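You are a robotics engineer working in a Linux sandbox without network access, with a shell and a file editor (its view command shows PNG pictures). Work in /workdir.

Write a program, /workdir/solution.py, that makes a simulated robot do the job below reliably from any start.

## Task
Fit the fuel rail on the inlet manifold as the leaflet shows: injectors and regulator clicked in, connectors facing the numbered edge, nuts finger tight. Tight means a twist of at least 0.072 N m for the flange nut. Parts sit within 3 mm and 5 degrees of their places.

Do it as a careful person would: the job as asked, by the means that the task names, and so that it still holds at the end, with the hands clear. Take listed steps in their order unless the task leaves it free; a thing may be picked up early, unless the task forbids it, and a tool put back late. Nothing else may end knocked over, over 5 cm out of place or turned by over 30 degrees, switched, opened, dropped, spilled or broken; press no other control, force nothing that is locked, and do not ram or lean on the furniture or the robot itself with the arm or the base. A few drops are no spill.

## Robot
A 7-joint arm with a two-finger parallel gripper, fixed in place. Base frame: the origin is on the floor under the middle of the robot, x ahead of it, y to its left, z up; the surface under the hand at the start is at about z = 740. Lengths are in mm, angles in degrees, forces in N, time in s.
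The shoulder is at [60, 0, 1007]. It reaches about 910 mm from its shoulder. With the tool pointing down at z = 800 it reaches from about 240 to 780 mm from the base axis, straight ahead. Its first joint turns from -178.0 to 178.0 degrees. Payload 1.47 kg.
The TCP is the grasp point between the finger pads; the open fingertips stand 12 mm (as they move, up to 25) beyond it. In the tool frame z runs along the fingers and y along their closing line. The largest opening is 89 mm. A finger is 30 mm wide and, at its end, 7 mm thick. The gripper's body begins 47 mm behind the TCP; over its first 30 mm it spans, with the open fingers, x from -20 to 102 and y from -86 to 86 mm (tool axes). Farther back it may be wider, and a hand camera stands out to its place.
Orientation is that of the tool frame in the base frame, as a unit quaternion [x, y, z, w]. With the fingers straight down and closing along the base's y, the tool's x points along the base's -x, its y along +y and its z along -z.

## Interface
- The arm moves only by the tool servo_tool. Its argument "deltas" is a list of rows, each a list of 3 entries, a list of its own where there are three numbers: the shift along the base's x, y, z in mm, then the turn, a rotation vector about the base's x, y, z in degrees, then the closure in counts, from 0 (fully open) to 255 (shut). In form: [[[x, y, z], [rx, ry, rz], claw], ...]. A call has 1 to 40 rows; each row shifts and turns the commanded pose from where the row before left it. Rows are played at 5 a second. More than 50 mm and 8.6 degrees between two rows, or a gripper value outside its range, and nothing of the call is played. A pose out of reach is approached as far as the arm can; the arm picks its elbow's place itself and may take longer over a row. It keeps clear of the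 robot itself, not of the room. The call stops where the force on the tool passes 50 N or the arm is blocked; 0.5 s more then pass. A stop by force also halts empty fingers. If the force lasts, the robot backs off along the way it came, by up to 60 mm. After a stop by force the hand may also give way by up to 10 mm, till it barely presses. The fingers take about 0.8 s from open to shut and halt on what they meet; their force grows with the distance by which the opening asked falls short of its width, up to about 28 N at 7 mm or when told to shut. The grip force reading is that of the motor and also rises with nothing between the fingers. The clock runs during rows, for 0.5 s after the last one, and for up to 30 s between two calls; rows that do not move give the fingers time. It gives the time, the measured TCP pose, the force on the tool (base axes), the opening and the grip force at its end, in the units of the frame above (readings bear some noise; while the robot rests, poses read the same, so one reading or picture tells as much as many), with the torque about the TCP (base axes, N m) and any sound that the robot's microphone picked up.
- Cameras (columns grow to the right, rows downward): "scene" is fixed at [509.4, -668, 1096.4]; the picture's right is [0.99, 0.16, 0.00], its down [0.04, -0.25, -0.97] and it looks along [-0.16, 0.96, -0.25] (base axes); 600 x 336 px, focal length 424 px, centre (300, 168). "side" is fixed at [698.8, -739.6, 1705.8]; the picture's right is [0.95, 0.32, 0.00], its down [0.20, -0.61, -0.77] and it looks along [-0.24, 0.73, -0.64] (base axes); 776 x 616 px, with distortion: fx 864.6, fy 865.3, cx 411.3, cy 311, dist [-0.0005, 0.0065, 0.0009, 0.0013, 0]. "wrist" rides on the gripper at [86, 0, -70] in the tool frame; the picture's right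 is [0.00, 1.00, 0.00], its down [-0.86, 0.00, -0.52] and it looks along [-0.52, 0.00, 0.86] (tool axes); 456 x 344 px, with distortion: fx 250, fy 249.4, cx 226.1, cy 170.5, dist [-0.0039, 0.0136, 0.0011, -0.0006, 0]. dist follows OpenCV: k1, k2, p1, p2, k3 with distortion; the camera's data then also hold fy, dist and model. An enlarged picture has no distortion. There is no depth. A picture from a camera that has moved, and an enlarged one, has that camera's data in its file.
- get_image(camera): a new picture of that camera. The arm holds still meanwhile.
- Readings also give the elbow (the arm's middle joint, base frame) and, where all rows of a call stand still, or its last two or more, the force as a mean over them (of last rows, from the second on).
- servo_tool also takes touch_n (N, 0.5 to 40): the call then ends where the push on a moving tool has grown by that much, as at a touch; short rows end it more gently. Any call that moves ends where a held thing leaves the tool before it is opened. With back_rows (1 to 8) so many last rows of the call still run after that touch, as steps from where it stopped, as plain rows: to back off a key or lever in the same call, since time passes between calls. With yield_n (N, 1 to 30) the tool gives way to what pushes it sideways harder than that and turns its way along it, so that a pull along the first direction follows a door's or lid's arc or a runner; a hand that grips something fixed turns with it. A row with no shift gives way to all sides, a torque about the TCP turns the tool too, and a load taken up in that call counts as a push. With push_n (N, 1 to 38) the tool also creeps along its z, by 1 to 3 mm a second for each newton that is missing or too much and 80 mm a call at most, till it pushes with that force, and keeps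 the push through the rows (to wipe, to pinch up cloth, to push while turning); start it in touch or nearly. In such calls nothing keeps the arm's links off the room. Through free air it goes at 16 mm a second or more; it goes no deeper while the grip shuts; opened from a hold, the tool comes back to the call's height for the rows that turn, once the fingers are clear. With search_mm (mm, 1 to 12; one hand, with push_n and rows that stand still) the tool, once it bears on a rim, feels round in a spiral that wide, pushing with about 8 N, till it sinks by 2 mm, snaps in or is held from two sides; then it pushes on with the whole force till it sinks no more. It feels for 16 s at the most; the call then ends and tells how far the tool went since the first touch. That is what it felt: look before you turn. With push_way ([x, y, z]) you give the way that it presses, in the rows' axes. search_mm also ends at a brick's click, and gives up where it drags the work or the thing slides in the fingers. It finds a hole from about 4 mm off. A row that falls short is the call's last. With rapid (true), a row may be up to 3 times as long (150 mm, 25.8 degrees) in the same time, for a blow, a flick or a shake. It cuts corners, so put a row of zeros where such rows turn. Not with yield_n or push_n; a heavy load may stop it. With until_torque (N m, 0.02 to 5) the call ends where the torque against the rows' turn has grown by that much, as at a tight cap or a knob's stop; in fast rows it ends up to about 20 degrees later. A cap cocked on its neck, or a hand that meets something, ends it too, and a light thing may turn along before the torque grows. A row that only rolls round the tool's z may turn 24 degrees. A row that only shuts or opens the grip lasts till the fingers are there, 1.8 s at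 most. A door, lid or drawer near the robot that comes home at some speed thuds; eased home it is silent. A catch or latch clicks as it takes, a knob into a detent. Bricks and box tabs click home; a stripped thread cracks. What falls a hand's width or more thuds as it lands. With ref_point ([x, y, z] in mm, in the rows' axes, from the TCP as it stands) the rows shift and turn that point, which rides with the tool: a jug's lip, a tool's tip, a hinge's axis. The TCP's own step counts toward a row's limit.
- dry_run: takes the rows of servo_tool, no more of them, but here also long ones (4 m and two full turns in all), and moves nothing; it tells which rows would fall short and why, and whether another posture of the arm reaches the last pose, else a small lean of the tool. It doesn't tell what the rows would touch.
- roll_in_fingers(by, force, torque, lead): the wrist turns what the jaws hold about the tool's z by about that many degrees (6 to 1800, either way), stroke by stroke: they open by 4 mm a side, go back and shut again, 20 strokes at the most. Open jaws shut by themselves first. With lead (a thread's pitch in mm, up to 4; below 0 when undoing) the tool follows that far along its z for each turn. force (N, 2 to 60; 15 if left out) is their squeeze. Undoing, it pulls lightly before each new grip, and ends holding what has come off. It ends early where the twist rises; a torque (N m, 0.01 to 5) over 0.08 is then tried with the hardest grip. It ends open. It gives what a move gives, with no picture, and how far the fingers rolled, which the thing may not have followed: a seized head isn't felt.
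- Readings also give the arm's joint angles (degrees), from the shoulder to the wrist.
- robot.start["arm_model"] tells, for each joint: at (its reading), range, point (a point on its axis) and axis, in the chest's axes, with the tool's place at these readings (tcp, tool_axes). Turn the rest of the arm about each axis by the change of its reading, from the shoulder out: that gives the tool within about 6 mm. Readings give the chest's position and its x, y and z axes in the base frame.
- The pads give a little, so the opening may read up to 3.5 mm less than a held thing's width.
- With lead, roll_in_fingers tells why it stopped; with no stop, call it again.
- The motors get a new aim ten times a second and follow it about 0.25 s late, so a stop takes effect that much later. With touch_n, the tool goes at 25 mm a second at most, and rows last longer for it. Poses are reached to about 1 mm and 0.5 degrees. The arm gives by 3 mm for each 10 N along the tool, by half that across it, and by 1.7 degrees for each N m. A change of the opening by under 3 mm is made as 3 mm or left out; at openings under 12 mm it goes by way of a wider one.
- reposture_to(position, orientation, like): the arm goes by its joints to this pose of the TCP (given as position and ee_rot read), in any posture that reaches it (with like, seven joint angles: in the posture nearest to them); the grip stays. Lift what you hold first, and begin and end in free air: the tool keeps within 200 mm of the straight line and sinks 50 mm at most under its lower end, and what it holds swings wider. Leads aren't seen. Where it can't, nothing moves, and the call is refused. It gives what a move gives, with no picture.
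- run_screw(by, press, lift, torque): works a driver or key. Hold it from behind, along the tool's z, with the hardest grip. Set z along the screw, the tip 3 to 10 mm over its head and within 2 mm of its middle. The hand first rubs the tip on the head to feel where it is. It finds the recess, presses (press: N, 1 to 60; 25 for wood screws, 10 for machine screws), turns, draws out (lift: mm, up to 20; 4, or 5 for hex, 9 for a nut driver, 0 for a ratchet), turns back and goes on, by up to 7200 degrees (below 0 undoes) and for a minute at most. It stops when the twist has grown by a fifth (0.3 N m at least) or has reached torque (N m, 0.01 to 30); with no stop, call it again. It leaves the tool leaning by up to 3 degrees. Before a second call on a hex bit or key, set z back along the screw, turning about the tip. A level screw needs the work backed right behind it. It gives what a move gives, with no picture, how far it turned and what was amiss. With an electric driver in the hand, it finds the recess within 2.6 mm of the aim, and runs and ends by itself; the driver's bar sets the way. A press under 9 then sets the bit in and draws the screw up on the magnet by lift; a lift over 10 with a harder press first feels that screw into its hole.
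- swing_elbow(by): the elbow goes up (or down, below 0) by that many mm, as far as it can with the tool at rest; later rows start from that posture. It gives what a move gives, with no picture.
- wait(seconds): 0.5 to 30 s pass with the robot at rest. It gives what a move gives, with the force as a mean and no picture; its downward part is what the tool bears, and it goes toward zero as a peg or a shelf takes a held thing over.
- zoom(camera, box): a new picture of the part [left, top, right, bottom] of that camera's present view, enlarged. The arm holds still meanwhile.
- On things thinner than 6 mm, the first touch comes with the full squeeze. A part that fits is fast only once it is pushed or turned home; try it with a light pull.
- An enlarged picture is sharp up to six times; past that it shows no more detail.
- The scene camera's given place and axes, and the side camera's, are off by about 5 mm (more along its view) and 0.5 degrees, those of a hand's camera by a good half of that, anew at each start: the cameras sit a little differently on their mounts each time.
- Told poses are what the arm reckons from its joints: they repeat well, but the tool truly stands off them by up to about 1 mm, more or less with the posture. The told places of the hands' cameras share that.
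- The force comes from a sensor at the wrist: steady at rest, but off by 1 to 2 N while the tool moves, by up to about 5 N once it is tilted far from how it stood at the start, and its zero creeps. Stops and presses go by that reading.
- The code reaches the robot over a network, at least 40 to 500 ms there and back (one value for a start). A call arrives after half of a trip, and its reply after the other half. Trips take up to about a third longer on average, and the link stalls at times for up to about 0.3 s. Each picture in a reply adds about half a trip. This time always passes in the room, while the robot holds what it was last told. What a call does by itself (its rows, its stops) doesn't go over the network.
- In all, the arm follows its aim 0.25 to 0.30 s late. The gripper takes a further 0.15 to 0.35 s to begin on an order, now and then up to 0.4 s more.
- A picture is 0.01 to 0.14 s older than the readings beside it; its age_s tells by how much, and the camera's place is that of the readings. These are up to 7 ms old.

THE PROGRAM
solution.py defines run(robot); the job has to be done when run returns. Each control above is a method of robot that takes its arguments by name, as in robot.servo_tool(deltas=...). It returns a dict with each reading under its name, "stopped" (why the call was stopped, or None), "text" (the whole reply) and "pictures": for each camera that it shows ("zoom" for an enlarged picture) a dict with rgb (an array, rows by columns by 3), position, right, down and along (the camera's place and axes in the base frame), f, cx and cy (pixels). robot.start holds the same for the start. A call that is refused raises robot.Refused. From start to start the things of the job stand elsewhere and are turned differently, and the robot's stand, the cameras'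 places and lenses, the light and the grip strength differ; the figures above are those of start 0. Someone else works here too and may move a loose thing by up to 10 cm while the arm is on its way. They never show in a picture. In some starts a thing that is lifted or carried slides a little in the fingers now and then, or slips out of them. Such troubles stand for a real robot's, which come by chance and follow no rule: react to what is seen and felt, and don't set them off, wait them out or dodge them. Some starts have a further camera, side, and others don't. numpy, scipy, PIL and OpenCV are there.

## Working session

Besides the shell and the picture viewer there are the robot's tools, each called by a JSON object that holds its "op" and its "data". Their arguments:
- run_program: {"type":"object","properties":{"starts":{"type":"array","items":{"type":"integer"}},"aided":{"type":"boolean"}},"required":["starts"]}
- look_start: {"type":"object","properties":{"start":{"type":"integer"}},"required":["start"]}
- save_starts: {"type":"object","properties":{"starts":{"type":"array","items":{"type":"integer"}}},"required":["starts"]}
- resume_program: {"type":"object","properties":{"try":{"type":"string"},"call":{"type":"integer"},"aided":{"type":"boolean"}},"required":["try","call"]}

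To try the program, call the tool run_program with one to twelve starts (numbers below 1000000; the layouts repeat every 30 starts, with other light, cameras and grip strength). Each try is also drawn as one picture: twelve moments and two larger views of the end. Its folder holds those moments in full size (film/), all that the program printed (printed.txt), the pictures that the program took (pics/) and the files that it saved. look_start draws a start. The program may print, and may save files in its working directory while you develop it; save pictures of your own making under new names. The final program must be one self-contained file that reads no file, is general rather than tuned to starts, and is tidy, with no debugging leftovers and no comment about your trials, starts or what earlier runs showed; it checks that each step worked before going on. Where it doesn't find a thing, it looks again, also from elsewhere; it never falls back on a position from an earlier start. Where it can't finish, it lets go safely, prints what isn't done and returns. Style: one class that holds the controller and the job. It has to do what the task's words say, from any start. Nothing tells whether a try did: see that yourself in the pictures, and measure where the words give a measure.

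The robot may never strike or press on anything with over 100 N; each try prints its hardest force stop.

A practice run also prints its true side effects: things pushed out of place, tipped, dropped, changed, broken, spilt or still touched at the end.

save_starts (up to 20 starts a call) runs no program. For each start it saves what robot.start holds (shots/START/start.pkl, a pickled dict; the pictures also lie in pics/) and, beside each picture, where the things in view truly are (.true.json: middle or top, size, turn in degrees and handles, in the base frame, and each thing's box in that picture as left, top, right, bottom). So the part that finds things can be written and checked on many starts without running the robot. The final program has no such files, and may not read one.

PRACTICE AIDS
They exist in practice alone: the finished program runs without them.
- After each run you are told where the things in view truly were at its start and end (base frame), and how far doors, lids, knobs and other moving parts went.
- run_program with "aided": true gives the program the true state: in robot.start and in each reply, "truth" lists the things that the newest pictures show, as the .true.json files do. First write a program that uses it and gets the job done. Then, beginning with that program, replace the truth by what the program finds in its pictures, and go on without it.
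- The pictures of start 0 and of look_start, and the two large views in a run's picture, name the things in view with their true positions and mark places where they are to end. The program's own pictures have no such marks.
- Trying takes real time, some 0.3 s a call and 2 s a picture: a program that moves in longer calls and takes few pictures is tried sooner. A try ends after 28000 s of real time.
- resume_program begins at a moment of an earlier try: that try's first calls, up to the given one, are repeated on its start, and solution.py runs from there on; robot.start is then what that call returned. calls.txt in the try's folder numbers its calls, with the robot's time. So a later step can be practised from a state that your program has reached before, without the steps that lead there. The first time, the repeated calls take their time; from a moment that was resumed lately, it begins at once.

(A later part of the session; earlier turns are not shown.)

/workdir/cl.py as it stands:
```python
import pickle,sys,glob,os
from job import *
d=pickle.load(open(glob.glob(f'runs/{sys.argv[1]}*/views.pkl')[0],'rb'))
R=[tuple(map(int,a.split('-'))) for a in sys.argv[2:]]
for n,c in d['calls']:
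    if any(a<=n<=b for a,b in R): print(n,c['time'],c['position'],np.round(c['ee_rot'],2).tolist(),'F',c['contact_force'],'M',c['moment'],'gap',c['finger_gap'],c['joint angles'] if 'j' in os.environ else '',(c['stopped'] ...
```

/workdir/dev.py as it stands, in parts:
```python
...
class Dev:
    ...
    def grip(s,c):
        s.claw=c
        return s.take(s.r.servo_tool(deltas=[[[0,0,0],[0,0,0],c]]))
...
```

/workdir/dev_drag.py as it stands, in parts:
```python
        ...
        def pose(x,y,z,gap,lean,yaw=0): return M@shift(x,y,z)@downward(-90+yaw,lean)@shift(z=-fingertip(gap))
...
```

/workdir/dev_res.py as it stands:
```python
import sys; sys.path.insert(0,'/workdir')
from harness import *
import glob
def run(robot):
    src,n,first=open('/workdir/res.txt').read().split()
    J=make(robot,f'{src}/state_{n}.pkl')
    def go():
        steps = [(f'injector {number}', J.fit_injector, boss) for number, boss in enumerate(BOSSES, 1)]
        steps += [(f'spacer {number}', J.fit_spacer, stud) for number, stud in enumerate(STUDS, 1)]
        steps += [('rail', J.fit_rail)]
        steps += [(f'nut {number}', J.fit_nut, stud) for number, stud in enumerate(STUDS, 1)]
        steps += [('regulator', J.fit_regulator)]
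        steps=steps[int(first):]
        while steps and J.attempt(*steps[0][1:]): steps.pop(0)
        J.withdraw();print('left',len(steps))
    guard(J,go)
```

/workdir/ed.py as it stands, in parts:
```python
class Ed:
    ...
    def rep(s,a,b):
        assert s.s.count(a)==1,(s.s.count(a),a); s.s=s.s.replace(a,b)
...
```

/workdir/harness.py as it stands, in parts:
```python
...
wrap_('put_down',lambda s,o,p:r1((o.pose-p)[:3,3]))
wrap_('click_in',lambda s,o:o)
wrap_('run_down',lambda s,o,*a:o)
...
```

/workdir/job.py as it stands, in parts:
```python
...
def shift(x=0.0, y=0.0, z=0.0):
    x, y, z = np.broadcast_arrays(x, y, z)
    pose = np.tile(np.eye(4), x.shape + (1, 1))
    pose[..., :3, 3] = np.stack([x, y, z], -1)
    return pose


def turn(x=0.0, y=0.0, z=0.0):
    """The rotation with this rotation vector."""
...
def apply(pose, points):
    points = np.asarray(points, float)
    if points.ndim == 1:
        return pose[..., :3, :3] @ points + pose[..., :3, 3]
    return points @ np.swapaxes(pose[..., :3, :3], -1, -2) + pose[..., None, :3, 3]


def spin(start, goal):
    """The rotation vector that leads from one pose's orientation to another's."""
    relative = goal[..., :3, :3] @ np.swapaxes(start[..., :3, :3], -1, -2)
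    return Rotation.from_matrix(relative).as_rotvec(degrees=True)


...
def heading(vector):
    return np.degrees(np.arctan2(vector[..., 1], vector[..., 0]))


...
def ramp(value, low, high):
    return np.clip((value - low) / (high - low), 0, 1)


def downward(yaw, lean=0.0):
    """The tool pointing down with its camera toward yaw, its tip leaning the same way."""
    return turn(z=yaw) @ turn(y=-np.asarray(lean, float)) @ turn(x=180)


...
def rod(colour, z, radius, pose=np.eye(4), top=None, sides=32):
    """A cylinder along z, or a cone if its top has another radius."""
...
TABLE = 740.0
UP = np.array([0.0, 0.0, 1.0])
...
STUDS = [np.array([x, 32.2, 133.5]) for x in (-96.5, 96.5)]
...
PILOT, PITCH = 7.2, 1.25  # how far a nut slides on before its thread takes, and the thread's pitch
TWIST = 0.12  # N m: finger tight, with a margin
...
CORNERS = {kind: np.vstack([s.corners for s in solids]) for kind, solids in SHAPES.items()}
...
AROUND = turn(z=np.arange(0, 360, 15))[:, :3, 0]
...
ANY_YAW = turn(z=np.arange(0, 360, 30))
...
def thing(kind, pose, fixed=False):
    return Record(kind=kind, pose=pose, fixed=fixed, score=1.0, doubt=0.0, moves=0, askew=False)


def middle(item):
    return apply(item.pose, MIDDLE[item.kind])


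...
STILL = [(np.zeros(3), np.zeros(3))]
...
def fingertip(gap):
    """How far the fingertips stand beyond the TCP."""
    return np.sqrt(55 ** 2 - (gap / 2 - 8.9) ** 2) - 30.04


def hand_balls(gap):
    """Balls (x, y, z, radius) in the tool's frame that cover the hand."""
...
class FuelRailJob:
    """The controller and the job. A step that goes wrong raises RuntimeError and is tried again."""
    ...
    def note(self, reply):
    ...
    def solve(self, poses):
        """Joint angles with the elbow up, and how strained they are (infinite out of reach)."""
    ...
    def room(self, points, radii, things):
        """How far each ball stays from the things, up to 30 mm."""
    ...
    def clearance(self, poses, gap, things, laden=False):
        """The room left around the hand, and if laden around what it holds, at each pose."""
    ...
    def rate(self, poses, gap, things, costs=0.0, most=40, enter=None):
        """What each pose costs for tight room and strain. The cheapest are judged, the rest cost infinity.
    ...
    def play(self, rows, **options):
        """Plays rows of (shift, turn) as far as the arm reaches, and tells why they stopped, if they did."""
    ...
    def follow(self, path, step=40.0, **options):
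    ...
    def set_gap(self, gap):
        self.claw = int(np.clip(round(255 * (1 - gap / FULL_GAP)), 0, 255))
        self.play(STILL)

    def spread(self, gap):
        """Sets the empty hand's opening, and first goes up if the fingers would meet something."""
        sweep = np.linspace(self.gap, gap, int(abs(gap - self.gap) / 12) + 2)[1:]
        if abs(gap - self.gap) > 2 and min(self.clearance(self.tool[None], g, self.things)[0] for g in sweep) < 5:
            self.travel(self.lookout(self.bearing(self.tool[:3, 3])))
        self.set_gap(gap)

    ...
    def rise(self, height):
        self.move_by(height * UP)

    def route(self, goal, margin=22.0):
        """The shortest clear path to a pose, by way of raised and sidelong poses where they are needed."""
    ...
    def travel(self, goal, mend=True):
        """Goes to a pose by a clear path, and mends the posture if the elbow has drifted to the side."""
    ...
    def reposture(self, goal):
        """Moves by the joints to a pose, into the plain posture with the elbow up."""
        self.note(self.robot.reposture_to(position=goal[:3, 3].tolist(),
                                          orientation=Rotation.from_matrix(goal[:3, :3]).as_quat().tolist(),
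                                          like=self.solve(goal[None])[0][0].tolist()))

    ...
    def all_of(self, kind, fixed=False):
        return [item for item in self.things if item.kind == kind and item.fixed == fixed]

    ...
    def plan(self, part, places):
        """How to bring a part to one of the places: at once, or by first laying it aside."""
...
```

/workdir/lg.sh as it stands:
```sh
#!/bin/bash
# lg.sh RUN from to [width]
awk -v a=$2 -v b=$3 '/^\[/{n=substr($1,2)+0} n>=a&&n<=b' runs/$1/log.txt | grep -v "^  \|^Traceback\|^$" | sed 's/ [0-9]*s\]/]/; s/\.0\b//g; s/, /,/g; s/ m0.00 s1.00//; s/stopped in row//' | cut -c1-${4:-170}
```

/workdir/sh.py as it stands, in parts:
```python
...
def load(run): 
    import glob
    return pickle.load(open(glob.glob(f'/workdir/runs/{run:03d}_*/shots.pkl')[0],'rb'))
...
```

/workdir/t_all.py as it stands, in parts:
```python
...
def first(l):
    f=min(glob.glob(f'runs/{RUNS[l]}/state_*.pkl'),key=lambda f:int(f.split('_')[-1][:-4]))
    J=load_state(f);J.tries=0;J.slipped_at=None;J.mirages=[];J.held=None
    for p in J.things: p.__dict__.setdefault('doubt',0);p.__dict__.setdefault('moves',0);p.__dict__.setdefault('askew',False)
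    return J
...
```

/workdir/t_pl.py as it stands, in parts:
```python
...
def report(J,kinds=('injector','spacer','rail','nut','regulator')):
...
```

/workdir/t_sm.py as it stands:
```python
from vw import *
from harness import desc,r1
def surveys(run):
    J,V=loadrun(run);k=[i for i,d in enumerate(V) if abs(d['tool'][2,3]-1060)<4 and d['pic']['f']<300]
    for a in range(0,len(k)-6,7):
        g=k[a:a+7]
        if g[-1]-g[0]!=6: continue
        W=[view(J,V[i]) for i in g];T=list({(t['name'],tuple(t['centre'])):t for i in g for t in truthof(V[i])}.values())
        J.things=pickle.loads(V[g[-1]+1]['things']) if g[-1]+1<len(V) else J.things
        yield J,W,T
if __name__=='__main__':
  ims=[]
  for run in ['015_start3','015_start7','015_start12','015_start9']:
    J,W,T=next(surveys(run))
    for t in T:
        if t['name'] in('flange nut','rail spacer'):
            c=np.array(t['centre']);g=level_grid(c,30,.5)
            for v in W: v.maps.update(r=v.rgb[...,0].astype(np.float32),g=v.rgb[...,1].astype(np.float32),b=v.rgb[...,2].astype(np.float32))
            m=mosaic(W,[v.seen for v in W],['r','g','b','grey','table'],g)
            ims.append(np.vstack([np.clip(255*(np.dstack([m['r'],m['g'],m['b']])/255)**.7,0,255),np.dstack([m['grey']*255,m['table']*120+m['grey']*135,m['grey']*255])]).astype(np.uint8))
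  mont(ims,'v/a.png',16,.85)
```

```bash
cd /workdir && cp job_v9.py solution.py; cat t_all.py t_pl.py ed.py
```

```text
from t_pl import *
RUNS='022_start60 023_start61 022_start62 022_start63 023_start64 022_start65 022_start66 022_start67 027_start68 022_start69 023_start70 023_start71 023_start72 023_start73 023_start74 023_start75 023_start76 023_start77 023_start78 027_start79 027_start80 027_start81 027_start82 027_start83 027_start84 027_start85 027_start86 027_start87 027_start88 027_start89'.split()
def first(l):
    f=min(glob.glob(f'runs/{RUNS[l]}/state_*.pkl'),key=lambda f:int(f.split('_')[-1][:-4]))
    J=load_state(f);J.tries=0;J.slipped_at=None;J.mirages=[];J.held=None
    for p in J.things: p.__dict__.setdefault('doubt',0);p.__dict__.setdefault('moves',0);p.__dict__.setdefault('askew',False)
    return J
if __name__=='__main__':
  for l in range(30):
    J=first(l);R=lambda p:round(norm((p-J.shoulder)[:2]));M=J.manifold.pose
    b,=J.all_of('injector block')
    near=[(p.kind[:3],*np.round(apply(inv(M),middle(p))[:2]).astype(int).tolist()) for p in J.things if not p.fixed and p.doubt<20 and 'block' not in p.kind and J.room(middle(p)[None],0,[J.manifold])[0]<30+0 or (not p.fixed and p.doubt<20 and apply(inv(M),middle(p))[1]>-75)]
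    print(l,round(heading(M[:3,0])),'boss',[R(apply(M,x)) for x in BOSSES],'holes',sorted(R(h) for h in apply(b.pose,HOLES)),near)
from t_sm import *
def block_places(J,kind):
    b,=J.all_of(kind+' block');depth=12.6 if kind=='injector' else 10.5
    P=np.concatenate([shift(*h-depth*UP)@turn(z=np.arange(0,360,15)) for h in apply(b.pose,HOLES)])
    return P[np.isfinite(J.rate(P@shift(z=47)@downward(90),35,J.things,most=100))] if kind=='injector' else P
def places(J,kind):
    if kind=='injector': return block_places(J,kind)
    if kind=='regulator': return J.on_manifold(SOCKET+[0,0,88-10.5],np.arange(0,360,15))
    if kind=='rail': return J.on_manifold([0,0,88])[None]
    return J.on_manifold([*STUDS[0][:2],POST_TOP+(40 if kind=='nut' else 0)],np.arange(0,360,30))
def show(p): return 'NONE' if p is None else f"{'A' if p.aside else ''}{p.cost:.0f}(w{p.grip.width:.0f} t{np.degrees(np.arccos(-p.grip.tool[2,2])):.0f})"
def report(J,kinds=('injector','spacer','rail','nut','regulator')):
    o=[]
    for kind in kinds:
        for p in J.all_of(kind):
            p.__dict__.setdefault('doubt',0);p.__dict__.setdefault('moves',0);p.__dict__.setdefault('askew',False)
            if p.doubt>20: continue
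            t0=time.time();P=places(J,kind);pl=J.plan(p,P);s=f"{kind[:3]} r{norm((middle(p)-J.shoulder)[:2]):.0f} {show(pl)}"
            if pl and pl.aside:
                old=p.pose;p.pose=pl.place;p.moves=1;s+='>'+show(J.plan(p,P));p.pose=old
            o.append(s+(f' {time.time()-t0:.0f}s' if time.time()-t0>3 else ''))
    return o
def load_state(f):
    J=FuelRailJob.__new__(FuelRailJob);J.misses=[];J.__dict__.update(pickle.load(open(f,'rb')));return J
if __name__=='__main__':
    for run in sys.argv[1:]:
        f=min(glob.glob(f'runs/{run}/state_*.pkl'),key=lambda f:int(f.split('_')[-1][:-4]))
        print(run,'; '.join(report(load_state(f))),flush=True)
class Ed:
    def __init__(s,f='job.py'): s.f=f; s.s=open(f).read()
    def rep(s,a,b):
        assert s.s.count(a)==1,(s.s.count(a),a); s.s=s.s.replace(a,b)
    def cut(s,a,b,new):
        assert s.s.count(a)==1,(s.s.count(a),a); i=s.s.index(a); j=s.s.index(b,i); s.s=s.s[:i]+new+s.s[j:]
    def __enter__(s): return s
    def __exit__(s,t,*a):
        if t is None: compile(s.s,s.f,'exec'); open(s.f,'w').write(s.s)
```

```bash
cd /workdir && cat > t_roll.py <<'EOF'
import pickle,glob,sys
from job import *
for f in sorted(glob.glob('runs/040_*/views.pkl')+glob.glob('runs/047_*/views.pkl')+glob.glob('runs/034_*/views.pkl')):
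    C=pickle.load(open(f,'rb'))['calls'];o=[];prev=None
    for i,(n,c) in enumerate(C):
        if 'fingers rolled' in c:
            if 'fingers rolled' not in C[i-1][1]: o.append(f"| {C[i-1][1]['joint angles'][6]:.0f}/{C[i-1][1]['joint angles'][2]:.0f}")
            o.append(f"{c['joint angles'][6]:.0f}/{c['joint angles'][2]:.0f}({c['fingers rolled']:.0f},{c['strokes']})")
    print(f.split('/')[1],*o)
EOF
python3 t_roll.py
```

```text
034_start108 | 7/11 156/-7(871,7) 156/-10(900,6) -8/4(412,5) | -18/-9 157/-26(1080,7) 159/-26(900,6) -26/-5(167,5)
034_start109 | 8/-4 175/-43(1080,7) 175/-42(740,7) 118/-26(310,4)
034_start111 | 11/22 151/-15(1050,7) 160/-19(910,6) 132/-16(149,5) | -17/-5 173/-35(1100,7) 174/-35(900,6) 5/-7(182,4)
034_start49 | 7/-6 175/-42(1080,7) 175/-42(900,6) 23/-5(238,4)
040_start129 | 21/22 153/-1(1040,7) 102/7(905,7) -37/31(222,5) | -0/18 162/-8(1070,7) -50/25(478,9) -22/21(612,6)
040_start132 | 7/32 146/7(1040,7) 62/4(596,9) 77/3(387,7) | -19/-11 150/-17(1070,7) 150/-16(900,6) -60/-7(206,4)
040_start133 | 4/26 150/6(1050,7) 160/4(910,6) 18/19(274,4) | -19/10 155/-12(1080,7) 155/-12(900,6) -3/11(182,4)
040_start134 | 6/12 155/5(1050,7) 157/7(900,6) -2/24(233,4) | -13/14 161/-7(1080,7) 162/-7(900,6) 1/13(183,4)
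040_start135 | -7/22 154/0(1060,7) 154/-4(900,6) -14/-2(231,4) | -31/-12 156/-31(1090,7) 49/-23(587,8) -9/-15(340,5)
040_start136 | -7/2 154/-4(1060,7) 154/-5(900,6) -33/-3(232,4) | -27/15 157/-24(1090,7) 156/-30(900,6) 97/-23(121,3)
040_start137 | -1/-2 150/-1(1050,7) 150/-2(900,6) -13/0(238,4) | -25/-7 153/-22(1080,7) 153/-23(720,6) 94/-19(308,4)
040_start138 | 6/4 154/-10(1050,7) 116/-7(826,7) | 21/1 31/0(227,4) | -18/-10 158/-27(1080,7) 158/-27(900,6) -27/-5(207,4)
040_start139 | 11/7 176/-40(1080,7) 175/-40(720,7) 80/-13(307,4) | -16/-17 175/-21(1100,7) 158/-12(880,6) -21/18(230,4)
040_start140 | 7/26 158/-4(1060,7) 158/-5(900,6) -36/25(206,4) | -16/12 174/-21(1100,7) 174/-21(900,6) 111/-9(132,3)
040_start141 | 7/9 160/-18(1060,7) -4/3(520,8) 96/-11(480,5) | -16/-4 174/-35(1100,7) 176/-99(600,7) 176/-99(2,5) | -21/-20 -22/-12(407,5)
040_start142 | 6/3 156/-25(1060,7) 156/-25(900,6) -17/5(226,4) | -15/-5 163/-35(1090,7) 164/-35(900,6) 8/-6(183,4)
047_start166 | -7/10 99/-1(846,7) 149/-4(420,9) 150/-5(550,7) -36/-2(41,2) | -30/-3 155/-29(1090,7) 155/-31(900,8) 75/-22(133,3)
047_start169 | 12/10 158/-4(1050,7) 158/-3(900,6) 28/18(274,4)
```

```bash
cd /workdir && grep -nE "click_in|rail_on|take rail" runs/047_start166/log.txt | cut -c1-90 | head; grep -l thumb runs/*/log.txt | head -3; n=$(grep -E "click_in" runs/047_start166/log.txt | head -1 | sed 's/\[\([0-9]*\).*/\1/'); python3 cl.py 047_start166 $((n-7))-$n | cut -c1-200; n=$(grep -E "take rail" runs/047_start166/log.txt | head -1 | sed 's/\[\([0-9]*\).*/\1/'); python3 cl.py 047_start166 $n-$((n+10)) | cut -c1-200
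cat > t_j4.py <<'EOF'
import pickle,glob,sys
from job import *
for f in sorted(glob.glob('runs/040_*/views.pkl')+glob.glob('runs/027_*/views.pkl')):
    C=pickle.load(open(f,'rb'))['calls']
    low=[c['joint angles'][3] for n,c in C if c['position'][2]<800]
    print(f.split('/')[1][-3:],round(min(low)),round(min(c['joint angles'][3] for n,c in C)),round(max(norm(c['contact_force']) for n,c in C)),end=' | ')
EOF
python3 t_j4.py
```

```text
12:[77 178s] click_in True
17:[95 211s] click_in True
27:[139 308s] click_in True
37:[188 427s] click_in True
51:[255 592s] click_in True
56:[274 628s] click_in True
88:[402 936s] take rail gap 22.8 w 22 cost 9.6 z [-0.0, -0.0, -1.0] err [0.6, 0.9, 0.5]
89:[418 969s] rail_on [[-0.8, 0.6, -0.2], [-0.5, 0.6, 0.0]]
124:[561 1592s] click_in True
70 160.7 [471.7, -5.5, 845.2] [1.0, -0.0, -0.0, 0.0] F [0.4, 0.2, -0.5] M [-0.05, 0.06, 0.01] gap 21.2   
71 163.3 [471.3, -6.1, 827.8] [1.0, 0.0, 0.0, -0.0] F [0.5, 0.5, -0.1] M [-0.03, 0.11, 0.0] gap 21.2  stopped in row 9: the force on the tool chang 
72 166.8 [471.1, -6.2, 819.4] [1.0, 0.0, 0.0, -0.0] F [-0.4, 0.1, 6.0] M [-0.05, 0.14, 0.01] gap 21.2   
73 171.5 [471.3, -5.5, 818.2] [1.0, 0.0, 0.0, -0.0] F [-2.0, 1.3, 20.1] M [-0.01, 0.21, -0.06] gap 21.2   snap
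74 172.7 [471.2, -5.6, 818.2] [1.0, 0.0, 0.01, -0.0] F [1.1, 0.1, 0.3] M [0.01, 0.05, -0.01] gap 21.2  stopped in row 2: the force on the tool chang 
75 174.3 [471.2, -5.6, 818.2] [1.0, 0.0, 0.01, -0.0] F [0.3, 0.2, -0.3] M [-0.01, 0.05, -0.05] gap 21.2  stopped in row 5: the force on the tool chang 
76 175.8 [471.3, -5.5, 818.2] [1.0, 0.0, 0.01, -0.0] F [0.6, -0.1, -0.1] M [0.0, 0.09, 0.01] gap 34.8   
77 177.5 [470.6, -5.7, 862.9] [1.0, 0.0, 0.01, -0.0] F [0.3, 0.3, -0.3] M [-0.05, 0.05, 0.0] gap 34.8   
402 936.2 [336.1, -86.6, 778.3] [0.74, -0.68, 0.0, 0.0] F [1.2, 0.1, -0.6] M [-0.14, 0.11, 0.02] gap 22.8   
403 937.7 [336.2, -87.3, 820.5] [0.74, -0.68, 0.0, 0.0] F [1.0, -0.1, -4.1] M [0.03, 0.15, 0.0] gap 22.8   
404 941.5 [471.6, -149.0, 900.0] [0.71, -0.71, -0.0, -0.0] F [0.6, -0.2, -4.2] M [0.04, 0.1, 0.0] gap 22.8   
405 945.4 [471.8, -149.6, 866.7] [0.71, -0.71, 0.0, 0.0] F [0.6, 0.1, -3.3] M [-0.1, 0.1, 0.01] gap 22.8  stopped in row 16: the force on the tool chan 
406 950.1 [472.2, -149.7, 866.4] [0.71, -0.71, 0.0, -0.0] F [-2.7, 1.1, 13.1] M [0.02, 0.22, 0.01] gap 22.8   
407 952.9 [471.2, -149.4, 866.6] [0.71, -0.71, 0.0, -0.0] F [3.6, -1.3, -3.6] M [0.13, 0.01, 0.05] gap 22.8  stopped in row 10: the force on the tool chan 
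408 954.1 [469.7, -148.9, 866.5] [0.71, -0.71, -0.0, -0.0] F [0.5, 0.0, -0.7] M [0.01, 0.08, 0.0] gap 35.6   
409 955.9 [469.5, -148.8, 911.9] [0.71, -0.71, -0.0, -0.0] F [0.8, 0.1, -0.9] M [-0.01, 0.12, 0.0] gap 35.6   
410 957.6 [469.5, -148.8, 911.8] [0.71, -0.71, -0.0, -0.0] F [0.7, 0.1, -0.8] M [-0.01, 0.1, 0.0] gap 88.8   
411 960.9 [462.4, 10.0, 900.6] [-0.66, 0.74, -0.09, -0.1] F [0.3, 0.6, -0.8] M [-0.11, 0.06, -0.01] gap 88.8   
t68 34 32 21 | t79 27 26 21 | t80 43 38 22 | t81 43 40 21 | t82 22 20 22 | t83 53 30 23 | t84 28 22 3 | t85 42 42 22 | t86 31 28 23 | t87 58 56 22 | t88 33 33 22 | t89 31 24 22 | 129 35 23 22 | 132 72 52 21 | 133 35 32 22 | 134 54 51 22 | 135 35 32 22 | 136 32 32 22 | 137 54 52 23 | 138 36 31 22 | 139 32 24 21 | 140 33 32 22 | 141 39 38 22 | 142 25 25 23 | 
```

```bash
cd /workdir && cat > t_cmp.py <<'EOF'
import sys
from t_all import *
for l in range(int(sys.argv[1]),30,2):
    print(l,'; '.join(report(first(l))),flush=True)
EOF
time (OMP_NUM_THREADS=1 python3 t_cmp.py 0 > old0.txt & OMP_NUM_THREADS=1 python3 t_cmp.py 1 > old1.txt; wait); sort -n old0.txt old1.txt > plans_old.txt; grep -c . plans_old.txt; grep -o "^[0-9]*\|[a-z]* r[0-9]* [^;]*NONE[^;]*" plans_old.txt | tr '\n' ' '
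```

```text
30
0 1 2 3 4 5 6 7 8 9 10 11 12 13 14 15 16 17 18 19 20 21 22 23 24 25 26 27 28 29 
real	4m20.906s
user	7m33.682s
sys	0m14.357s
```

```bash
cd /workdir && cat > e1.py <<'EOF'
from ed import Ed
with Ed() as e:
    e.rep("from itertools import product\n","from itertools import groupby, product\n")
    e.rep("return Record(colour=colour, round=False, half=np.ptp(limits, axis=1) / 2,","return Record(colour=colour, round=False, half=np.ptp(limits, axis=1) / 2, fillet=0,")
    e.rep("def rod(colour, z, radius, pose=np.eye(4), top=None, sides=32):","def rod(colour, z, radius, pose=np.eye(4), top=None, fillet=0):")
    e.rep("angles = np.linspace(0, 2 * np.pi, sides, endpoint=False)","angles = np.linspace(0, 2 * np.pi, 32, endpoint=False)")
    e.rep("half=np.array([max(radii), (z[1] - z[0]) / 2]),\n","half=np.array([max(radii), (z[1] - z[0]) / 2]), fillet=fillet,\n")
    e.rep("""    excess = abs(local) - solid.half[:, None]
    return norm(np.maximum(excess, 0), axis=0) + np.minimum(excess.max(0), 0)
""","""    excess = abs(local) - solid.half[:, None] + solid.fillet
    return norm(np.maximum(excess, 0), axis=0) + np.minimum(excess.max(0), 0) - solid.fillet
""")
    e.rep("rod('cast', (32, 137), 20, shift(x, 0, 65) @ turn(x=-90))","rod('cast', (24, 139), 20, shift(x, 0, 69) @ turn(x=-90), fillet=20)")
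    e.rep("""    body += [(0, y, -92, 33) for y in (-22, 22)]""","""    body += [(22, y, -52, 5) for y in np.linspace(-40, 40, 9)]
    body += [(0, y, -92, 33) for y in (-22, 22)]""")
    e.rep("""STEEPEST = 75  # the tool's greatest lean near the table
""","""STRAIGHTEST = 38  # the elbow's least angle, which leaves the arm room to give
STEEPEST = 75  # the tool's greatest lean near the table
GUARD = 30  # N: the push that ends a move in close quarters
""")
    e.rep("ramp(elbow, 35, 15) + ramp(wrist","ramp(elbow, 50, 30) + ramp(wrist")
    e.rep("& (15 < elbow) & (elbow < 173)","& (STRAIGHTEST < elbow) & (elbow < 173)")
    e.rep("""        stopped = self.follow([goal], step=15)
        if stopped and 'blocked' in stopped:
            self.reposture(goal)""","""        stopped = self.follow([goal], step=5, touch_n=GUARD)
        if stopped and 'blocked' in stopped and 'hand on' not in stopped:
            self.reposture(goal)""")
    e.rep('''        """Goes to a pose by a clear path, and mends the posture if the elbow has drifted to the side."""
        stopped = self.follow(self.route(goal), step=18 if self.held else 48)
        if stopped:
            raise RuntimeError(f'stopped on the way: {stopped}')
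''','''        """Goes to a pose by a clear path, by feel where it is tight, and mends the posture if the elbow has drifted."""
        path = self.route(goal)
        tight = self.clearance(np.array([self.tool, *path]), self.gap, self.things, True) < 5
        for slow, legs in groupby(range(len(path)), lambda leg: tight[leg:leg + 2].any()):
            options = {'step': 5, 'touch_n': GUARD} if slow else {'step': 18 if self.held else 48}
            stopped = self.follow([path[leg] for leg in legs], **options)
            if stopped:
                raise RuntimeError(f'stopped on the way: {stopped}')
''')
    e.rep("""        if norm((grip.tool - self.tool)[:3, 3]) > 2.5:
""","""        if norm((grip.tool - self.tool)[:3, 3]) > 2.5 or self.pressing():
""")
    e.rep("""        self.follow([shift(*out) @ grip.tool], step=10)
        raise RuntimeError(why)""","""        self.follow([shift(*out) @ grip.tool], step=5, touch_n=GUARD)
        raise RuntimeError(why)""")
    e.rep("""    def bearing(self, point):""","""    def pressing(self):
        return norm(self.reply['contact_force']) > 12

    def bearing(self, point):""")
    e.rep("""        self.play(STILL * 4)
        if self.held and self.gap > 3:""","""        self.play(STILL * 4)
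        if self.pressing():
            self.play(STILL * 10, yield_n=5)
        if self.held and self.gap > 3:""")
    e.rep("""            self.set_gap(self.gap + 10)
""","""            if self.claw == 255:
                self.set_gap(self.gap + 10)
""")
    e.rep("""                if plan:
                    return plan
            else:
""","""                if plan:
                    return plan
                if part.kind == kind != 'rail':
                    self.draw_out(part)
            else:
""")
    e.rep('''    def choose(self, kind, places):''','''    def draw_out(self, part):
        """Drags a part that is too hemmed in for a grip toward more room, with the shut fingertips on its top."""
        others, tip = self.others(part), shift(z=fingertip(0))
        top = shift(*middle(part)[:2], apply(part.pose, CORNERS[part.kind])[:, 2].max())
        yaw, lean, across = np.array(list(product(range(0, 360, 15), range(-8, 9, 2), range(-18, 19, 2)))).T
        starts = top @ downward(heading(self.manifold.pose[:3, 0]) + yaw, lean) @ shift(across) @ inv(tip)
        costs = self.rate(starts, 0, others, abs(lean) / 2 + 20 * ramp(abs(across), 8, 18), 40, 'straight')
        start = starts[costs.argmin()]
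        ends = shift(*(apply(start @ tip, (0, 0, 0)) + 20 * AROUND).T) @ downward(heading(start[:3, 0])) @ inv(tip)
        gains = self.clearance(ends, 0, others) - self.rate(ends, 0, others)
        if not np.isfinite(costs.min() - gains.max()):
            return
        self.spread(0)
        self.travel(shift(z=42) @ start)
        self.follow([shift(z=-4) @ start], step=1.5, touch_n=2)
        if abs(self.tool[2, 3] - start[2, 3]) > 3 or self.pressing():
            raise RuntimeError(f'the fingertips did not come onto the {part.kind}')
        end = ends[gains.argmax()]
        drag = (end - start)[:3, 3] * [1, 1, 0]
        self.play(STILL * 4 + [(drag / 20, spin(start, end) / 20)] * 20 + STILL, push_n=3, push_way=[0, 0, -1])
        self.rise(42)
        part.pose, part.doubt = shift(*0.8 * drag) @ part.pose, 1

    def choose(self, kind, places):''')
    e.rep("""        left, stopped = 360 * travel / PITCH, None
        while left > 0 and not stopped:
            stopped = self.note(self.robot.roll_in_fingers(by=min(1800, left + 10), force=15, torque=TWIST, lead=PITCH))
            left -= max(self.reply['fingers rolled'], 100)
        self.set_gap(0)
""","""        for _ in range(int(2 * travel / PITCH) + 1):
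            self.wind_back()
            stopped = self.note(self.robot.roll_in_fingers(by=180, force=15, torque=TWIST, lead=PITCH))
            if stopped:
                break
        self.set_gap(0)
""")
    e.rep('''    def run_down(self, nut, travel):
        """Rolls a nut down its thread by at most this travel, and tells whether it came finger tight."""''','''    def wind_back(self):
        """Turns the open fingers back by whole flats of a nut, so that a half turn keeps clear of the wrist's limit."""
        flats = round((self.reply['joint angles'][6] + 90) / 60)
        self.play([(0 * UP, 7.5 * np.sign(flats) * UP)] * 8 * abs(flats) + STILL, touch_n=GUARD)

    def run_down(self, nut, travel):
        """Rolls a nut down its thread by about this travel at most, and tells whether it came finger tight."""''')
EOF
python3 e1.py && grep -n "sides=32\|sides=" job.py | head; (OMP_NUM_THREADS=1 python3 t_cmp.py 0 > new0.txt & OMP_NUM_THREADS=1 python3 t_cmp.py 1 > new1.txt; wait); sort -n new0.txt new1.txt > plans_new.txt; python3 - <<'EOF'
import re
for a,b in zip(open('plans_old.txt'),open('plans_new.txt')):
    l=a.split()[0]
    A=a.strip().split(' ',1)[1].split('; ');B=b.strip().split(' ',1)[1].split('; ')
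    o=[]
    for x,y in zip(A,B):
        x,y=(re.sub(r' \d+s$','',v) for v in (x,y))
        cx,cy=(re.findall(r'(A?)(\d+)\(',v) for v in (x,y))
        if len(cx)!=len(cy) or 'NONE' in y or any(p[0]!=q[0] or abs(int(p[1])-int(q[1]))>4 for p,q in zip(cx,cy)): o.append(x+' => '+y.split(' ',2)[2])
    if o: print(l,' | '.join(o))
EOF
```

```text
986:    def look(self, point, half, attitude=None, sides=(0,), skip=None):
1615:        found = any(ring(view, mouth, TINY['spacer'][1], 2) is not None for view in self.look(mouth, 25, sides=(-15, 15)))
1632:            views += self.look(apply(seat, tab * [1, 0.5, 1]), 50, sides=(-15, 15), skip=rail)
1663:        views = self.look(point + 5 * UP, 25, sides=(-15, 15))
3 spa r717 4(w19 t0) => A50(w19 t9)>5(w19 t0)
8 inj r649 23(w37 t30) => 33(w37 t31)
28 spa r724 13(w19 t0) => A51(w19 t15)>3(w19 t0)
29 reg r732 A60(w42 t27)>15(w42 t42) => A61(w42 t15)>8(w42 t50)
```

```bash
cd /workdir && grep "^19" plans_new.txt; echo "047_start169 378 6" > res.txt && sed -i "s/^wrap_('click_in'/wrap_('draw_out',lambda s,o,p:(r1(middle(p)),r1(s.reply['joint angles'])))\nwrap_('click_in'/" harness.py && cp dev_res.py solution.py
```

```text
19 inj r531 39(w37 t31); inj r660 35(w37 t31); inj r440 22(w37 t42); inj r523 37(w37 t43); spa r566 4(w19 t0); spa r588 3(w19 t0); rai r422 6(w22 t0); nut r635 8(w14 t0); reg r747 A53(w42 t22)>6(w42 t58) 4s
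```

{"op": "resume_program", "data": {"try": "runs/047_start169", "call": 378, "aided": true}}

```text
start 169: the program ran to its end; ended at 1909 s after 321 calls; force stops 0; side effects: none; picture: runs/053_start169/film.png
truly, at the start (base frame, mm): fuel rail middle [396.0, 230.0, 762.0], turned 145.0 degrees; rail spacer middle [625.0, 23.0, 750.0], turned 154.0 degrees; rail spacer middle [628.0, 148.0, 750.0], turned -146.0 degrees; fuel injector middle [77.0, 523.0, 750.0], turned -90.0 degrees; fuel injector middle [91.0, 665.0, 750.0], turned 118.0 degrees; fuel injector middle [109.0, 430.0, 750.0], turned -65.0 degrees; fuel injector middle [228.0, 503.0, 750.0], turned 65.0 degrees; pressure regulator middle [739.0, 311.0, 761.0], turned -44.0 degrees; flange nut middle [658.0, 214.0, 745.0], turned -103.0 degrees; flange nut middle [606.0, 406.0, 745.0], turned -69.0 degrees
truly, at the end (base frame, mm): fuel rail middle [440.0, 390.0, 850.0], turned -45.0 degrees; rail spacer middle [529.0, 323.0, 843.0], turned -174.0 degrees; rail spacer middle [394.0, 459.0, 843.0], turned -113.0 degrees; fuel injector middle [468.0, 329.0, 806.0], turned -45.0 degrees; fuel injector middle [400.0, 397.0, 806.0], turned -45.0 degrees; fuel injector middle [332.0, 465.0, 806.0], turned -44.0 degrees; fuel injector middle [535.0, 261.0, 806.0], turned -46.0 degrees; pressure regulator middle [557.0, 250.0, 892.0], turned 139.0 degrees; flange nut middle [394.0, 459.0, 864.0], turned -94.0 degrees; flange nut middle [530.0, 323.0, 864.0], turned 71.0 degrees
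516 fingertips did not come onto nut.; left 0
real 518 calls 699 pics 54 cpu 60
```

```bash
cd /workdir && cp job_v9.py solution.py; ./lg.sh 053_start169 0 999 200
```

```text
[379] >> fit_rail
[384] examine True nut@[606.1,405.1,745] ax[0,0,1] yaw0 T[-0.1,0.9,0] y-69 t0
[389] examine True rail@[405.4,241.6,761.5] ax[0,0,1] yaw145.4 m0.76 s0.83 T[-0.2,1.6,0.5] y145 t0
[389] choose cost 6.1 aside False
[394] take rail gap 22.8 w 22 cost 5.1 z [-0,-0,-1] err [-0,0.4,0.1]
[413] rail_on [[0.8,0.9,-1.7],[-0.2,-0.1,-1.6]]
[413] >> fit_nut [-96.5,32.2,133.5]
[418] nut_on None
[420] find_ring [0.6,-0.5,0]
[425] examine True nut@[658.1,213.3,745] ax[0,0,1] yaw0 T[-0.1,0.7,0] y-103 t0
[425] choose cost 8.4 aside False
[430] take nut gap 14.8 w 13.8 cost 6.7 z [0,0,-1] err [0.4,0.7,-0.2]
[442] nut_on [0.8,0.1,8.7]
[472]    ! the twist at the wrist rose to the torque asked for None [] [394.1,458.8,884.7] F [0.3,-0.1,0.2] gap 22.8
[474]    !  2: the torque grew by the amount asked; the c None [] [394.1,458.8,884.7] F [0,-0.6,-0.1] gap 14.8
[476] run_down True
[483] nut_on [0.4,0.1,1.3]
[483] >> fit_nut [96.5,32.2,133.5]
[490] nut_on None
[493] find_ring [-0.3,0.5,0]
[498] examine True nut@[606.1,405.1,745] ax[0,0,1] yaw0 T[-0.1,0.9,0] y-69 t0
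[505] draw_out ([608.8,419.1,745],[47.2,62.5,-21.5,48.5,19.9,72.1,165.6])
[512] examine True nut@[605.8,404.6,745] ax[0,0,1] yaw0 T[0.2,0.4,0] y-72 t0
[516] Trying again: the fingertips did not come onto the nut.
[541] survey inj1 reg1 reg1 nut3 spa276(29) spa129(29) spa269(30)
[541] >> fit_nut [96.5,32.2,133.5]
[547] nut_on None
[549] find_ring [-0.3,0.1,0]
[555] examine True nut@[605.7,404.6,745] ax[0,0,1] yaw0 T[0.3,0.4,0] y-72 t0
[561] draw_out ([618.2,411.2,745],[45.5,63.4,-21.6,46.5,20.2,73,164.2])
[568] examine True nut@[619.7,412.1,745] ax[0,0,1] yaw0 T[0.3,0.9,0] y-72 t0
[568] choose cost 61.1 aside True
[574] take nut gap 14.8 w 13.8 cost 24.4 z [0,0,-1] err [-1.4,-0.5,0.4]
[580] put_down [0,0.2,-0.1]
[585] examine True nut@[554.3,70.7,745] ax[0,0,1] yaw0 T[0.7,0.3,0] y78 t0
[585] choose cost 10.5 aside False
[590] take nut gap 14.8 w 13.8 cost 8.9 z [0,0,-1] err [-0.5,0.6,0.4]
[601] nut_on [-0.1,0.1,8.4]
[631]    ! the twist at the wrist rose to the torque asked for None [] [529.9,322.9,884.2] F [0.1,-0.3,-0.2] gap 23.7
[633]    !  3: the torque grew by the amount asked; the c None [] [529.9,323,884.3] F [0,-0.2,-0.5] gap 14.8
[635] run_down True
[640] nut_on [-0.4,0.4,0.9]
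[640] >> fit_regulator
[642] find_ring [-0.9,0.4,0]
[647] examine True regulator@[738.8,310.1,760.9] ax[0.72,-0.7,0] yaw-134.2 m0.79 s0.83 T[0.2,0.9,0.1] y-44 t90
[647] choose cost 50.2 aside True
[652] take regulator gap 41.2 w 42 cost 5.2 z [0.12,0.13,-0.98] err [-0,0,0.4]
[657] put_down [0.7,0.7,0.3]
[662] examine True regulator@[508.4,113.9,761] ax[-0.5,0.86,0] yaw30.3 m0.00 s0.82 T[0.6,0.1,0] y31 t90
[662] choose cost 9.3 aside False
[667] take regulator gap 41.6 w 42 cost 7.7 z [0.36,-0.57,-0.74] err [-0.4,-0.2,0.4]
[678] standing regulator@[556.7,249.1,893.1] ax[0,-0,1] yaw-47.6 m0.00 s0.88 T[0.3,0.9,-0.1] y139 t0
[684] take regulator gap 41.6 w 42 cost 0.5 z [-0,0,-1] err [0.8,-0.1,0.5]
[686]    !  snap [] [557.7,249.6,903.8] F [-3.7,-1.5,20.7] gap 41.6
[690] click_in True
[695] standing regulator@[557.3,249.2,893.1] ax[0,0,1] yaw-48.6 m0.00 s0.87 T[-0.3,0.8,-1.1] y139 t0
```

```bash
cd /workdir && cat > cm.py <<'EOF'
import pickle,sys,glob,os
from job import *
d=pickle.load(open(glob.glob(f'runs/{sys.argv[1]}*/views.pkl')[0],'rb'));M=d['manifold'].pose
R=[tuple(map(int,a.split('-'))) for a in sys.argv[2:]]
for n,c in d['calls']:
    if any(a<=n<=b for a,b in R):
        T=shift(*c['position']);T[:3,:3]=Rotation.from_quat(c['ee_rot']).as_matrix();L=inv(M)@T
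        print(n,c['time'],'tip',np.round(apply(L,(0,0,fingertip(c['finger_gap']))),1),'yaw',round(heading(L[:3,0])),'z',np.round(np.degrees(L[:2,2]),1),'F',np.round(np.array(c['contact_force'])@M[:3,:3],1),'gap',c['finger_gap'],'J347',[round(c['joint angles'][i]) for i in (2,3,6)],c.get('fingers rolled',''),c.get('strokes',''),(c['stopped'] or '')[:32],c.get('heard') or '')
EOF
python3 cm.py 053 499-505 513-517 556-561 569-575 443-452 468-476
```

```text
443 1033.2 tip [-120.6  -35.   161.2] yaw 99 z [ 0.1 -0.1] F [ 0.4  0.4 -0.2] gap 28.3 J347 [4, 113, 4]    
444 1035.0 tip [-94.9  32.  167.5] yaw 90 z [-0.  -0.1] F [ 0.3  0.1 -0.4] gap 28.3 J347 [2, 96, 9]    
445 1036.8 tip [-95.8  32.7 148.1] yaw 90 z [0. 0.] F [ 0.4  0.1 -0.1] gap 28.3 J347 [2, 98, 9]    
446 1039.3 tip [-95.4  31.8 126. ] yaw 90 z [0. 0.] F [ 0.1  0.4 -0.2] gap 28.3 J347 [2, 100, 10]    
447 1043.5 tip [-95.9  31.8 126.1] yaw -150 z [-0.   0.3] F [ 0.1  0.5 -0.4] gap 28.3 J347 [19, 100, -105]    
448 1052.5 tip [-95.   32.8 125.5] yaw 30 z [0.1 0.1] F [ 0.1  0.2 -0.3] gap 24.1 J347 [2, 100, 70] 180.0 2  
449 1058.3 tip [-95.3  32.7 125.1] yaw -150 z [0.2 0.1] F [-0.   0.1 -0.4] gap 27.9 J347 [31, 100, -101]    
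450 1067.7 tip [-95.4  32.2 124.4] yaw 30 z [ 0.3 -0.2] F [ 0.1  0.2 -0.3] gap 24.1 J347 [8, 100, 72] 180.0 2  
451 1073.4 tip [-95.2  32.  125.1] yaw -150 z [-0.1  0.1] F [-0.1  0.3 -0.2] gap 27.9 J347 [37, 100, -99]    
452 1082.5 tip [-95.7  32.4 124.5] yaw 30 z [ 0.2 -0. ] F [-0.1  0.4 -0.1] gap 24.1 J347 [8, 100, 72] 180.0 2  
468 1200.6 tip [-95.9  32.3 119.9] yaw 30 z [-0.1  0.3] F [-0.   0.1  0.1] gap 24.1 J347 [10, 101, 73] 180.0 2  
469 1206.4 tip [-96.   32.2 119.8] yaw -150 z [0.  0.2] F [ 0.2  0.1 -0.1] gap 27.9 J347 [39, 100, -97]    
470 1215.4 tip [-95.4  32.7 119.2] yaw 30 z [-0.  -0.2] F [-0.   0.1  0. ] gap 24.1 J347 [10, 100, 72] 180.0 2  
471 1221.1 tip [-95.   32.6 119.6] yaw -150 z [-0.   0.3] F [0.2 0.2 0.2] gap 27.6 J347 [39, 100, -97]    
472 1235.0 tip [-95.8  32.5 119.7] yaw -158 z [-0.1 -0.1] F [0.3 0.1 0.2] gap 22.8 J347 [38, 100, -91] 40.0 2 the twist at the wrist rose to t 
473 1236.5 tip [-95.8  32.5 119.6] yaw -158 z [-0.1 -0.1] F [ 0.5 -0.8  0.8] gap 14.8 J347 [38, 100, -91]    
474 1237.6 tip [-95.8  32.5 119.6] yaw -158 z [0. 0.] F [ 0.4 -0.4 -0.1] gap 14.8 J347 [38, 100, -90]   stopped in row 2: the torque gre 
475 1239.0 tip [-95.8  32.5 119.8] yaw -158 z [0. 0.] F [0.3 0.  0. ] gap 27.6 J347 [38, 100, -90]    
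476 1241.8 tip [-95.9  32.7 159.5] yaw -158 z [0. 0.] F [ 0.2  0.2 -0.2] gap 27.6 J347 [39, 97, -92]    
499 1277.3 tip [149.4 166.7 130.6] yaw 127 z [-8.7 11.9] F [-0.2  0.6  0.3] gap 0.0 J347 [16, 66, -53]    
500 1286.2 tip [ 91.6 155.7 129.2] yaw -90 z [-0.1 -0.8] F [-0.2 -0.1  0.1] gap 0.0 J347 [-23, 48, 165]    
501 1287.7 tip [ 92.1 152.1  51.3] yaw -90 z [-0.1 -6. ] F [ 0.1 -0.1 -0. ] gap 0.0 J347 [-22, 38, 166]    
502 1288.8 tip [ 92.  152.3  51.8] yaw -90 z [-0.1 -5.9] F [ 0.1 -0.1 -0.1] gap 0.0 J347 [-22, 38, 166]    
503 1295.5 tip [ 91.8 152.6  11.7] yaw -90 z [-0.2 -6.1] F [0.6 2.5 0.1] gap 0.0 J347 [-21, 40, 166]   stopped in row 29: the force on  
504 1301.2 tip [ 82.3 170.7   8.4] yaw -90 z [ 0.1 -0.3] F [-0.1  0.2  2.1] gap 0.0 J347 [-21, 50, 165]    
505 1304.0 tip [ 81.5 170.9  49.5] yaw -90 z [ 0.1 -0.3] F [-0.1  0.1 -0.1] gap 0.0 J347 [-22, 48, 166]    
513 1328.4 tip [ 65.6  78.7 134.2] yaw 127 z [-9.1 11.8] F [-0.4  0.9  0.4] gap 0.0 J347 [23, 102, -49]    
514 1337.2 tip [ 91.5 156.  129.7] yaw -90 z [-0.1 -0.8] F [-0.   0.1  0.5] gap 0.0 J347 [-19, 48, 166]    
515 1338.8 tip [ 91.8 152.3  51.1] yaw -90 z [-0.3 -5.9] F [-0.1  0.1 -0.3] gap 0.0 J347 [-18, 39, 167]    
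516 1345.4 tip [ 91.8 152.4  12.4] yaw -90 z [ 0.  -6.2] F [-0.1  0.6  0. ] gap 0.0 J347 [-18, 40, 167]   stopped in row 29: the force on  
517 1347.0 tip [ 91.8 152.1  12.5] yaw -90 z [-0.  -6.3] F [ 0.4  2.6 -0.2] gap 0.0 J347 [-18, 40, 167]    
556 1427.3 tip [146.1  91.6 149. ] yaw 82 z [-0.1  0.3] F [ 0.1  0.4 -0.4] gap 0.0 J347 [2, 76, -5]    
557 1435.6 tip [ 91.9 152.5  49.7] yaw -90 z [ 0.1 -5.5] F [-0.   0.4  0. ] gap 0.0 J347 [-22, 40, 166]    
558 1437.1 tip [ 91.9 152.6  49.9] yaw -90 z [ 0.1 -5.5] F [ 0.1  0.4 -0.3] gap 0.0 J347 [-22, 40, 166]    
559 1443.4 tip [ 91.6 152.5  12. ] yaw -90 z [-0.3 -6.1] F [0.4 2.3 0. ] gap 0.0 J347 [-21, 40, 166]   stopped in row 28: the force on  
560 1449.2 tip [ 97.  171.4  10.2] yaw -90 z [-0.2 -0.2] F [-0.6 -1.   2.7] gap 0.0 J347 [-21, 48, 164]    
561 1451.9 tip [ 97.6 171.6  51.3] yaw -90 z [-0.1 -0.2] F [-0.1  0.4 -0.3] gap 0.0 J347 [-22, 46, 164]    
569 1475.6 tip [ 75.2  80.2 133.1] yaw 127 z [-8.8 11.9] F [-0.2  0.8  0.3] gap 27.9 J347 [21, 101, -50]    
570 1484.5 tip [ 97.1 169.3  94.7] yaw -90 z [0.  0.4] F [0.1 0.1 1.4] gap 27.9 J347 [-20, 46, 166]    
571 1485.8 tip [ 96.6 168.7  46.3] yaw -90 z [-0.1  0. ] F [-0.4  0.2 -0.2] gap 27.9 J347 [-19, 50, 165]    
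572 1487.7 tip [ 97.1 168.4  24.3] yaw -90 z [-0.1  0. ] F [-0.2  0.2 -0.4] gap 27.9 J347 [-19, 51, 165]    
573 1490.2 tip [ 95.9 167.    2.9] yaw -90 z [-0.1  0. ] F [-0.1  0.2 -0.2] gap 27.9 J347 [-19, 53, 164]    
574 1491.8 tip [ 96.  166.9   2.7] yaw -90 z [-0.1  0. ] F [-0.1  0.3  0. ] gap 14.8 J347 [-19, 53, 164]    
575 1494.5 tip [ 96.7 167.8  44.6] yaw -90 z [-0.1  0. ] F [-0.1  0.1 -0.4] gap 14.8 J347 [-19, 51, 164]    
```

```bash
cd /workdir && cat > t_probe.py <<'EOF'
import re,pickle
from job import *
J=FuelRailJob.__new__(FuelRailJob);J.held=None
m=thing('manifold',shift(z=TABLE))
D=[(*map(float,x[:2]),eval(x[2])) for x in re.findall(r'probe \d+ \d+ (\d+) (\d+) tip (\[.*?\])',open('runs/048_start12/log.txt').read())]
D+=[(0,6.1,[91.8,152.6,11.7]),(0,6.2,[91.8,152.4,12.4]),(0,4,[91.8,158,9.9]),(28,6.7,[92.8,156.1,4.8])]
for gap,lean,tip in D:
    T=shift(z=TABLE)@shift(*tip)@downward(-90,lean)@shift(z=-fingertip(gap));b=hand_balls(gap)
    print(f"{tip[0]:.0f},{tip[2]:.0f},l{lean:.0f}:{J.room(apply(T,b[:,:3]),b[:,3],[m]).min():.1f}",end='  ')
EOF
python3 t_probe.py
```

```text
48,60,l0:-0.1  56,60,l0:-0.4  64,60,l0:0.6  73,60,l0:1.1  80,61,l0:-1.0  96,60,l0:-1.2  120,61,l0:0.3  144,60,l0:-0.2  145,70,l0:0.3  145,79,l0:1.6  145,86,l0:2.7  145,95,l0:-1.4  95,40,l0:-4.1  96,30,l0:-9.3  96,20,l0:0.3  96,11,l0:3.9  96,4,l0:3.0  81,5,l0:3.7  86,5,l0:3.3  91,4,l0:3.1  96,4,l0:3.1  100,5,l0:3.2  106,4,l0:3.0  80,5,l6:3.8  86,4,l6:3.6  91,4,l6:3.6  96,4,l6:3.7  101,4,l6:3.3  106,4,l6:3.8  91,4,l6:3.9  96,3,l6:3.4  92,12,l6:4.0  92,12,l6:4.5  92,10,l4:4.2  93,5,l7:3.6  
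```

```bash
cd /workdir && cat > e2.py <<'EOF'
from ed import Ed
with Ed() as e:
    e.rep("shift(x, 0, 69) @ turn(x=-90), fillet=20)","shift(x, 0, 70) @ turn(x=-90), fillet=20)")
    e.rep("[(22, y, -52, 5) for y in np.linspace(-40, 40, 9)]","[(24.5, y, -50.5, 5) for y in np.linspace(-42, 42, 11)]")
    e.rep("abs(lean) / 2 + 20 * ramp(abs(across), 8, 18), 40, 'straight')","abs(lean) / 2 + abs(across) / 4 + 20 * ramp(abs(across), 13, 20), 40, 'straight')")
    e.rep("""        self.follow([shift(z=-4) @ start], step=1.5, touch_n=2)
        if abs(self.tool[2, 3] - start[2, 3]) > 3 or self.pressing():
            raise RuntimeError(f'the fingertips did not come onto the {part.kind}')
        end = ends[gains.argmax()]
        drag = (end - start)[:3, 3] * [1, 1, 0]
        self.play(STILL * 4 + [(drag / 20, spin(start, end) / 20)] * 20 + STILL, push_n=3, push_way=[0, 0, -1])
""","""        self.follow([shift(z=-4) @ start], step=1.5, touch_n=2)
        self.play(STILL * 10, push_n=4, push_way=[0, 0, -1], yield_n=1.5)
        if abs(self.tool[2, 3] - start[2, 3]) > 4:
            raise RuntimeError(f'the fingertips did not come onto the {part.kind}')
        end = ends[gains.argmax()]
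        drag = (end - start)[:3, 3] * [1, 1, 0]
        self.play([(drag / 20, spin(start, end) / 20)] * 20 + STILL, push_n=4, push_way=[0, 0, -1])
""")
EOF
python3 e2.py; python3 t_probe.py; echo; cat > t_draw.py <<'EOF'
import pickle,sys,time
from job import *
class Stop(Exception): pass
class T(FuelRailJob):
    def spread(s,g):
        import sys; L=sys._getframe(1).f_locals; M=s.manifold.pose; i=L['costs'].argmin()
        e=L['ends'][L['gains'].argmax()]
        print('yaw',L['yaw'][i],'lean',L['lean'][i],'across',L['across'][i],'cost',round(L['costs'][i],1),'room',s.clearance(L['start'][None],0,L['others']).round(1),'tip',apply(inv(M)@L['start']@L['tip'],(0,0,0)).round(1),'->',apply(inv(M)@e@L['tip'],(0,0,0)).round(1),'J4',s.solve(np.array([L['start'],e]))[0][:,3].round(),end=' ');raise Stop
J=T.__new__(T); J.__dict__.update(pickle.load(open('runs/053_start169/state_483.pkl','rb')))
M=J.manifold.pose;part,=J.all_of('nut')
for x,y in [(91,145.2),(91,142),(91,138),(105,134),(91,150),(91,155),(96,160),(96,165),(48,145),(0,140),(-100,140),(150,135),(200,110)]:
    part.pose=M@shift(x,y,0);t=time.time()
    p=J.plan(part,shift(*apply(M,STUDS[1])-PILOT*UP)@ANY_YAW)
    print((x,y),'plan',p and (round(p.cost),p.aside,round(p.grip.cost)),end=' ')
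    if not p:
        try: J.draw_out(part)
        except Stop: pass
    print(round(time.time()-t,1))
EOF
python3 t_draw.py
```

```text
48,60,l0:-0.0  56,60,l0:-0.4  64,60,l0:0.6  73,60,l0:1.1  80,61,l0:-1.0  96,60,l0:-1.2  120,61,l0:0.3  144,60,l0:-0.2  145,70,l0:0.1  145,79,l0:1.1  145,86,l0:1.9  145,95,l0:-1.4  95,40,l0:-4.1  96,30,l0:-9.3  96,20,l0:-2.2  96,11,l0:-0.1  96,4,l0:-0.7  81,5,l0:0.2  86,5,l0:0.2  91,4,l0:-0.2  96,4,l0:-0.7  100,5,l0:-0.4  106,4,l0:-0.1  80,5,l6:0.5  86,4,l6:0.5  91,4,l6:0.2  96,4,l6:-0.1  101,4,l6:-0.3  106,4,l6:0.6  91,4,l6:0.4  96,3,l6:-0.4  92,12,l6:0.4  92,12,l6:0.9  92,10,l4:0.6  93,5,l7:-0.0  
(91, 145.2) plan None yaw 270 lean 4 across -14 cost 39.1 room [0.9] tip [ 91.  159.2   9. ] -> [ 76.8 173.3   9. ] J4 [45. 50.] 2.9
(91, 142) plan None yaw 270 lean 4 across -18 cost 50.5 room [1.4] tip [ 91.  160.    8.7] -> [ 76.8 174.1   8.7] J4 [44. 50.] 3.0
(91, 138) plan None 2.9
(105, 134) plan None 3.0
(91, 150) plan (70, True, 43) 2.9
(91, 155) plan (72, True, 46) 2.5
(96, 160) plan (63, True, 28) 2.3
(96, 165) plan (64, True, 30) 2.4
(48, 145) plan None 3.4
(0, 140) plan None 3.5
(-100, 140) plan None 3.0
(150, 135) plan None 3.0
(200, 110) plan None yaw 15 lean -8 across 12 cost 14.2 room [4.] tip [211.5 113.1   8.3] -> [228.8 123.1   8.3] J4 [55. 59.] 3.2
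```

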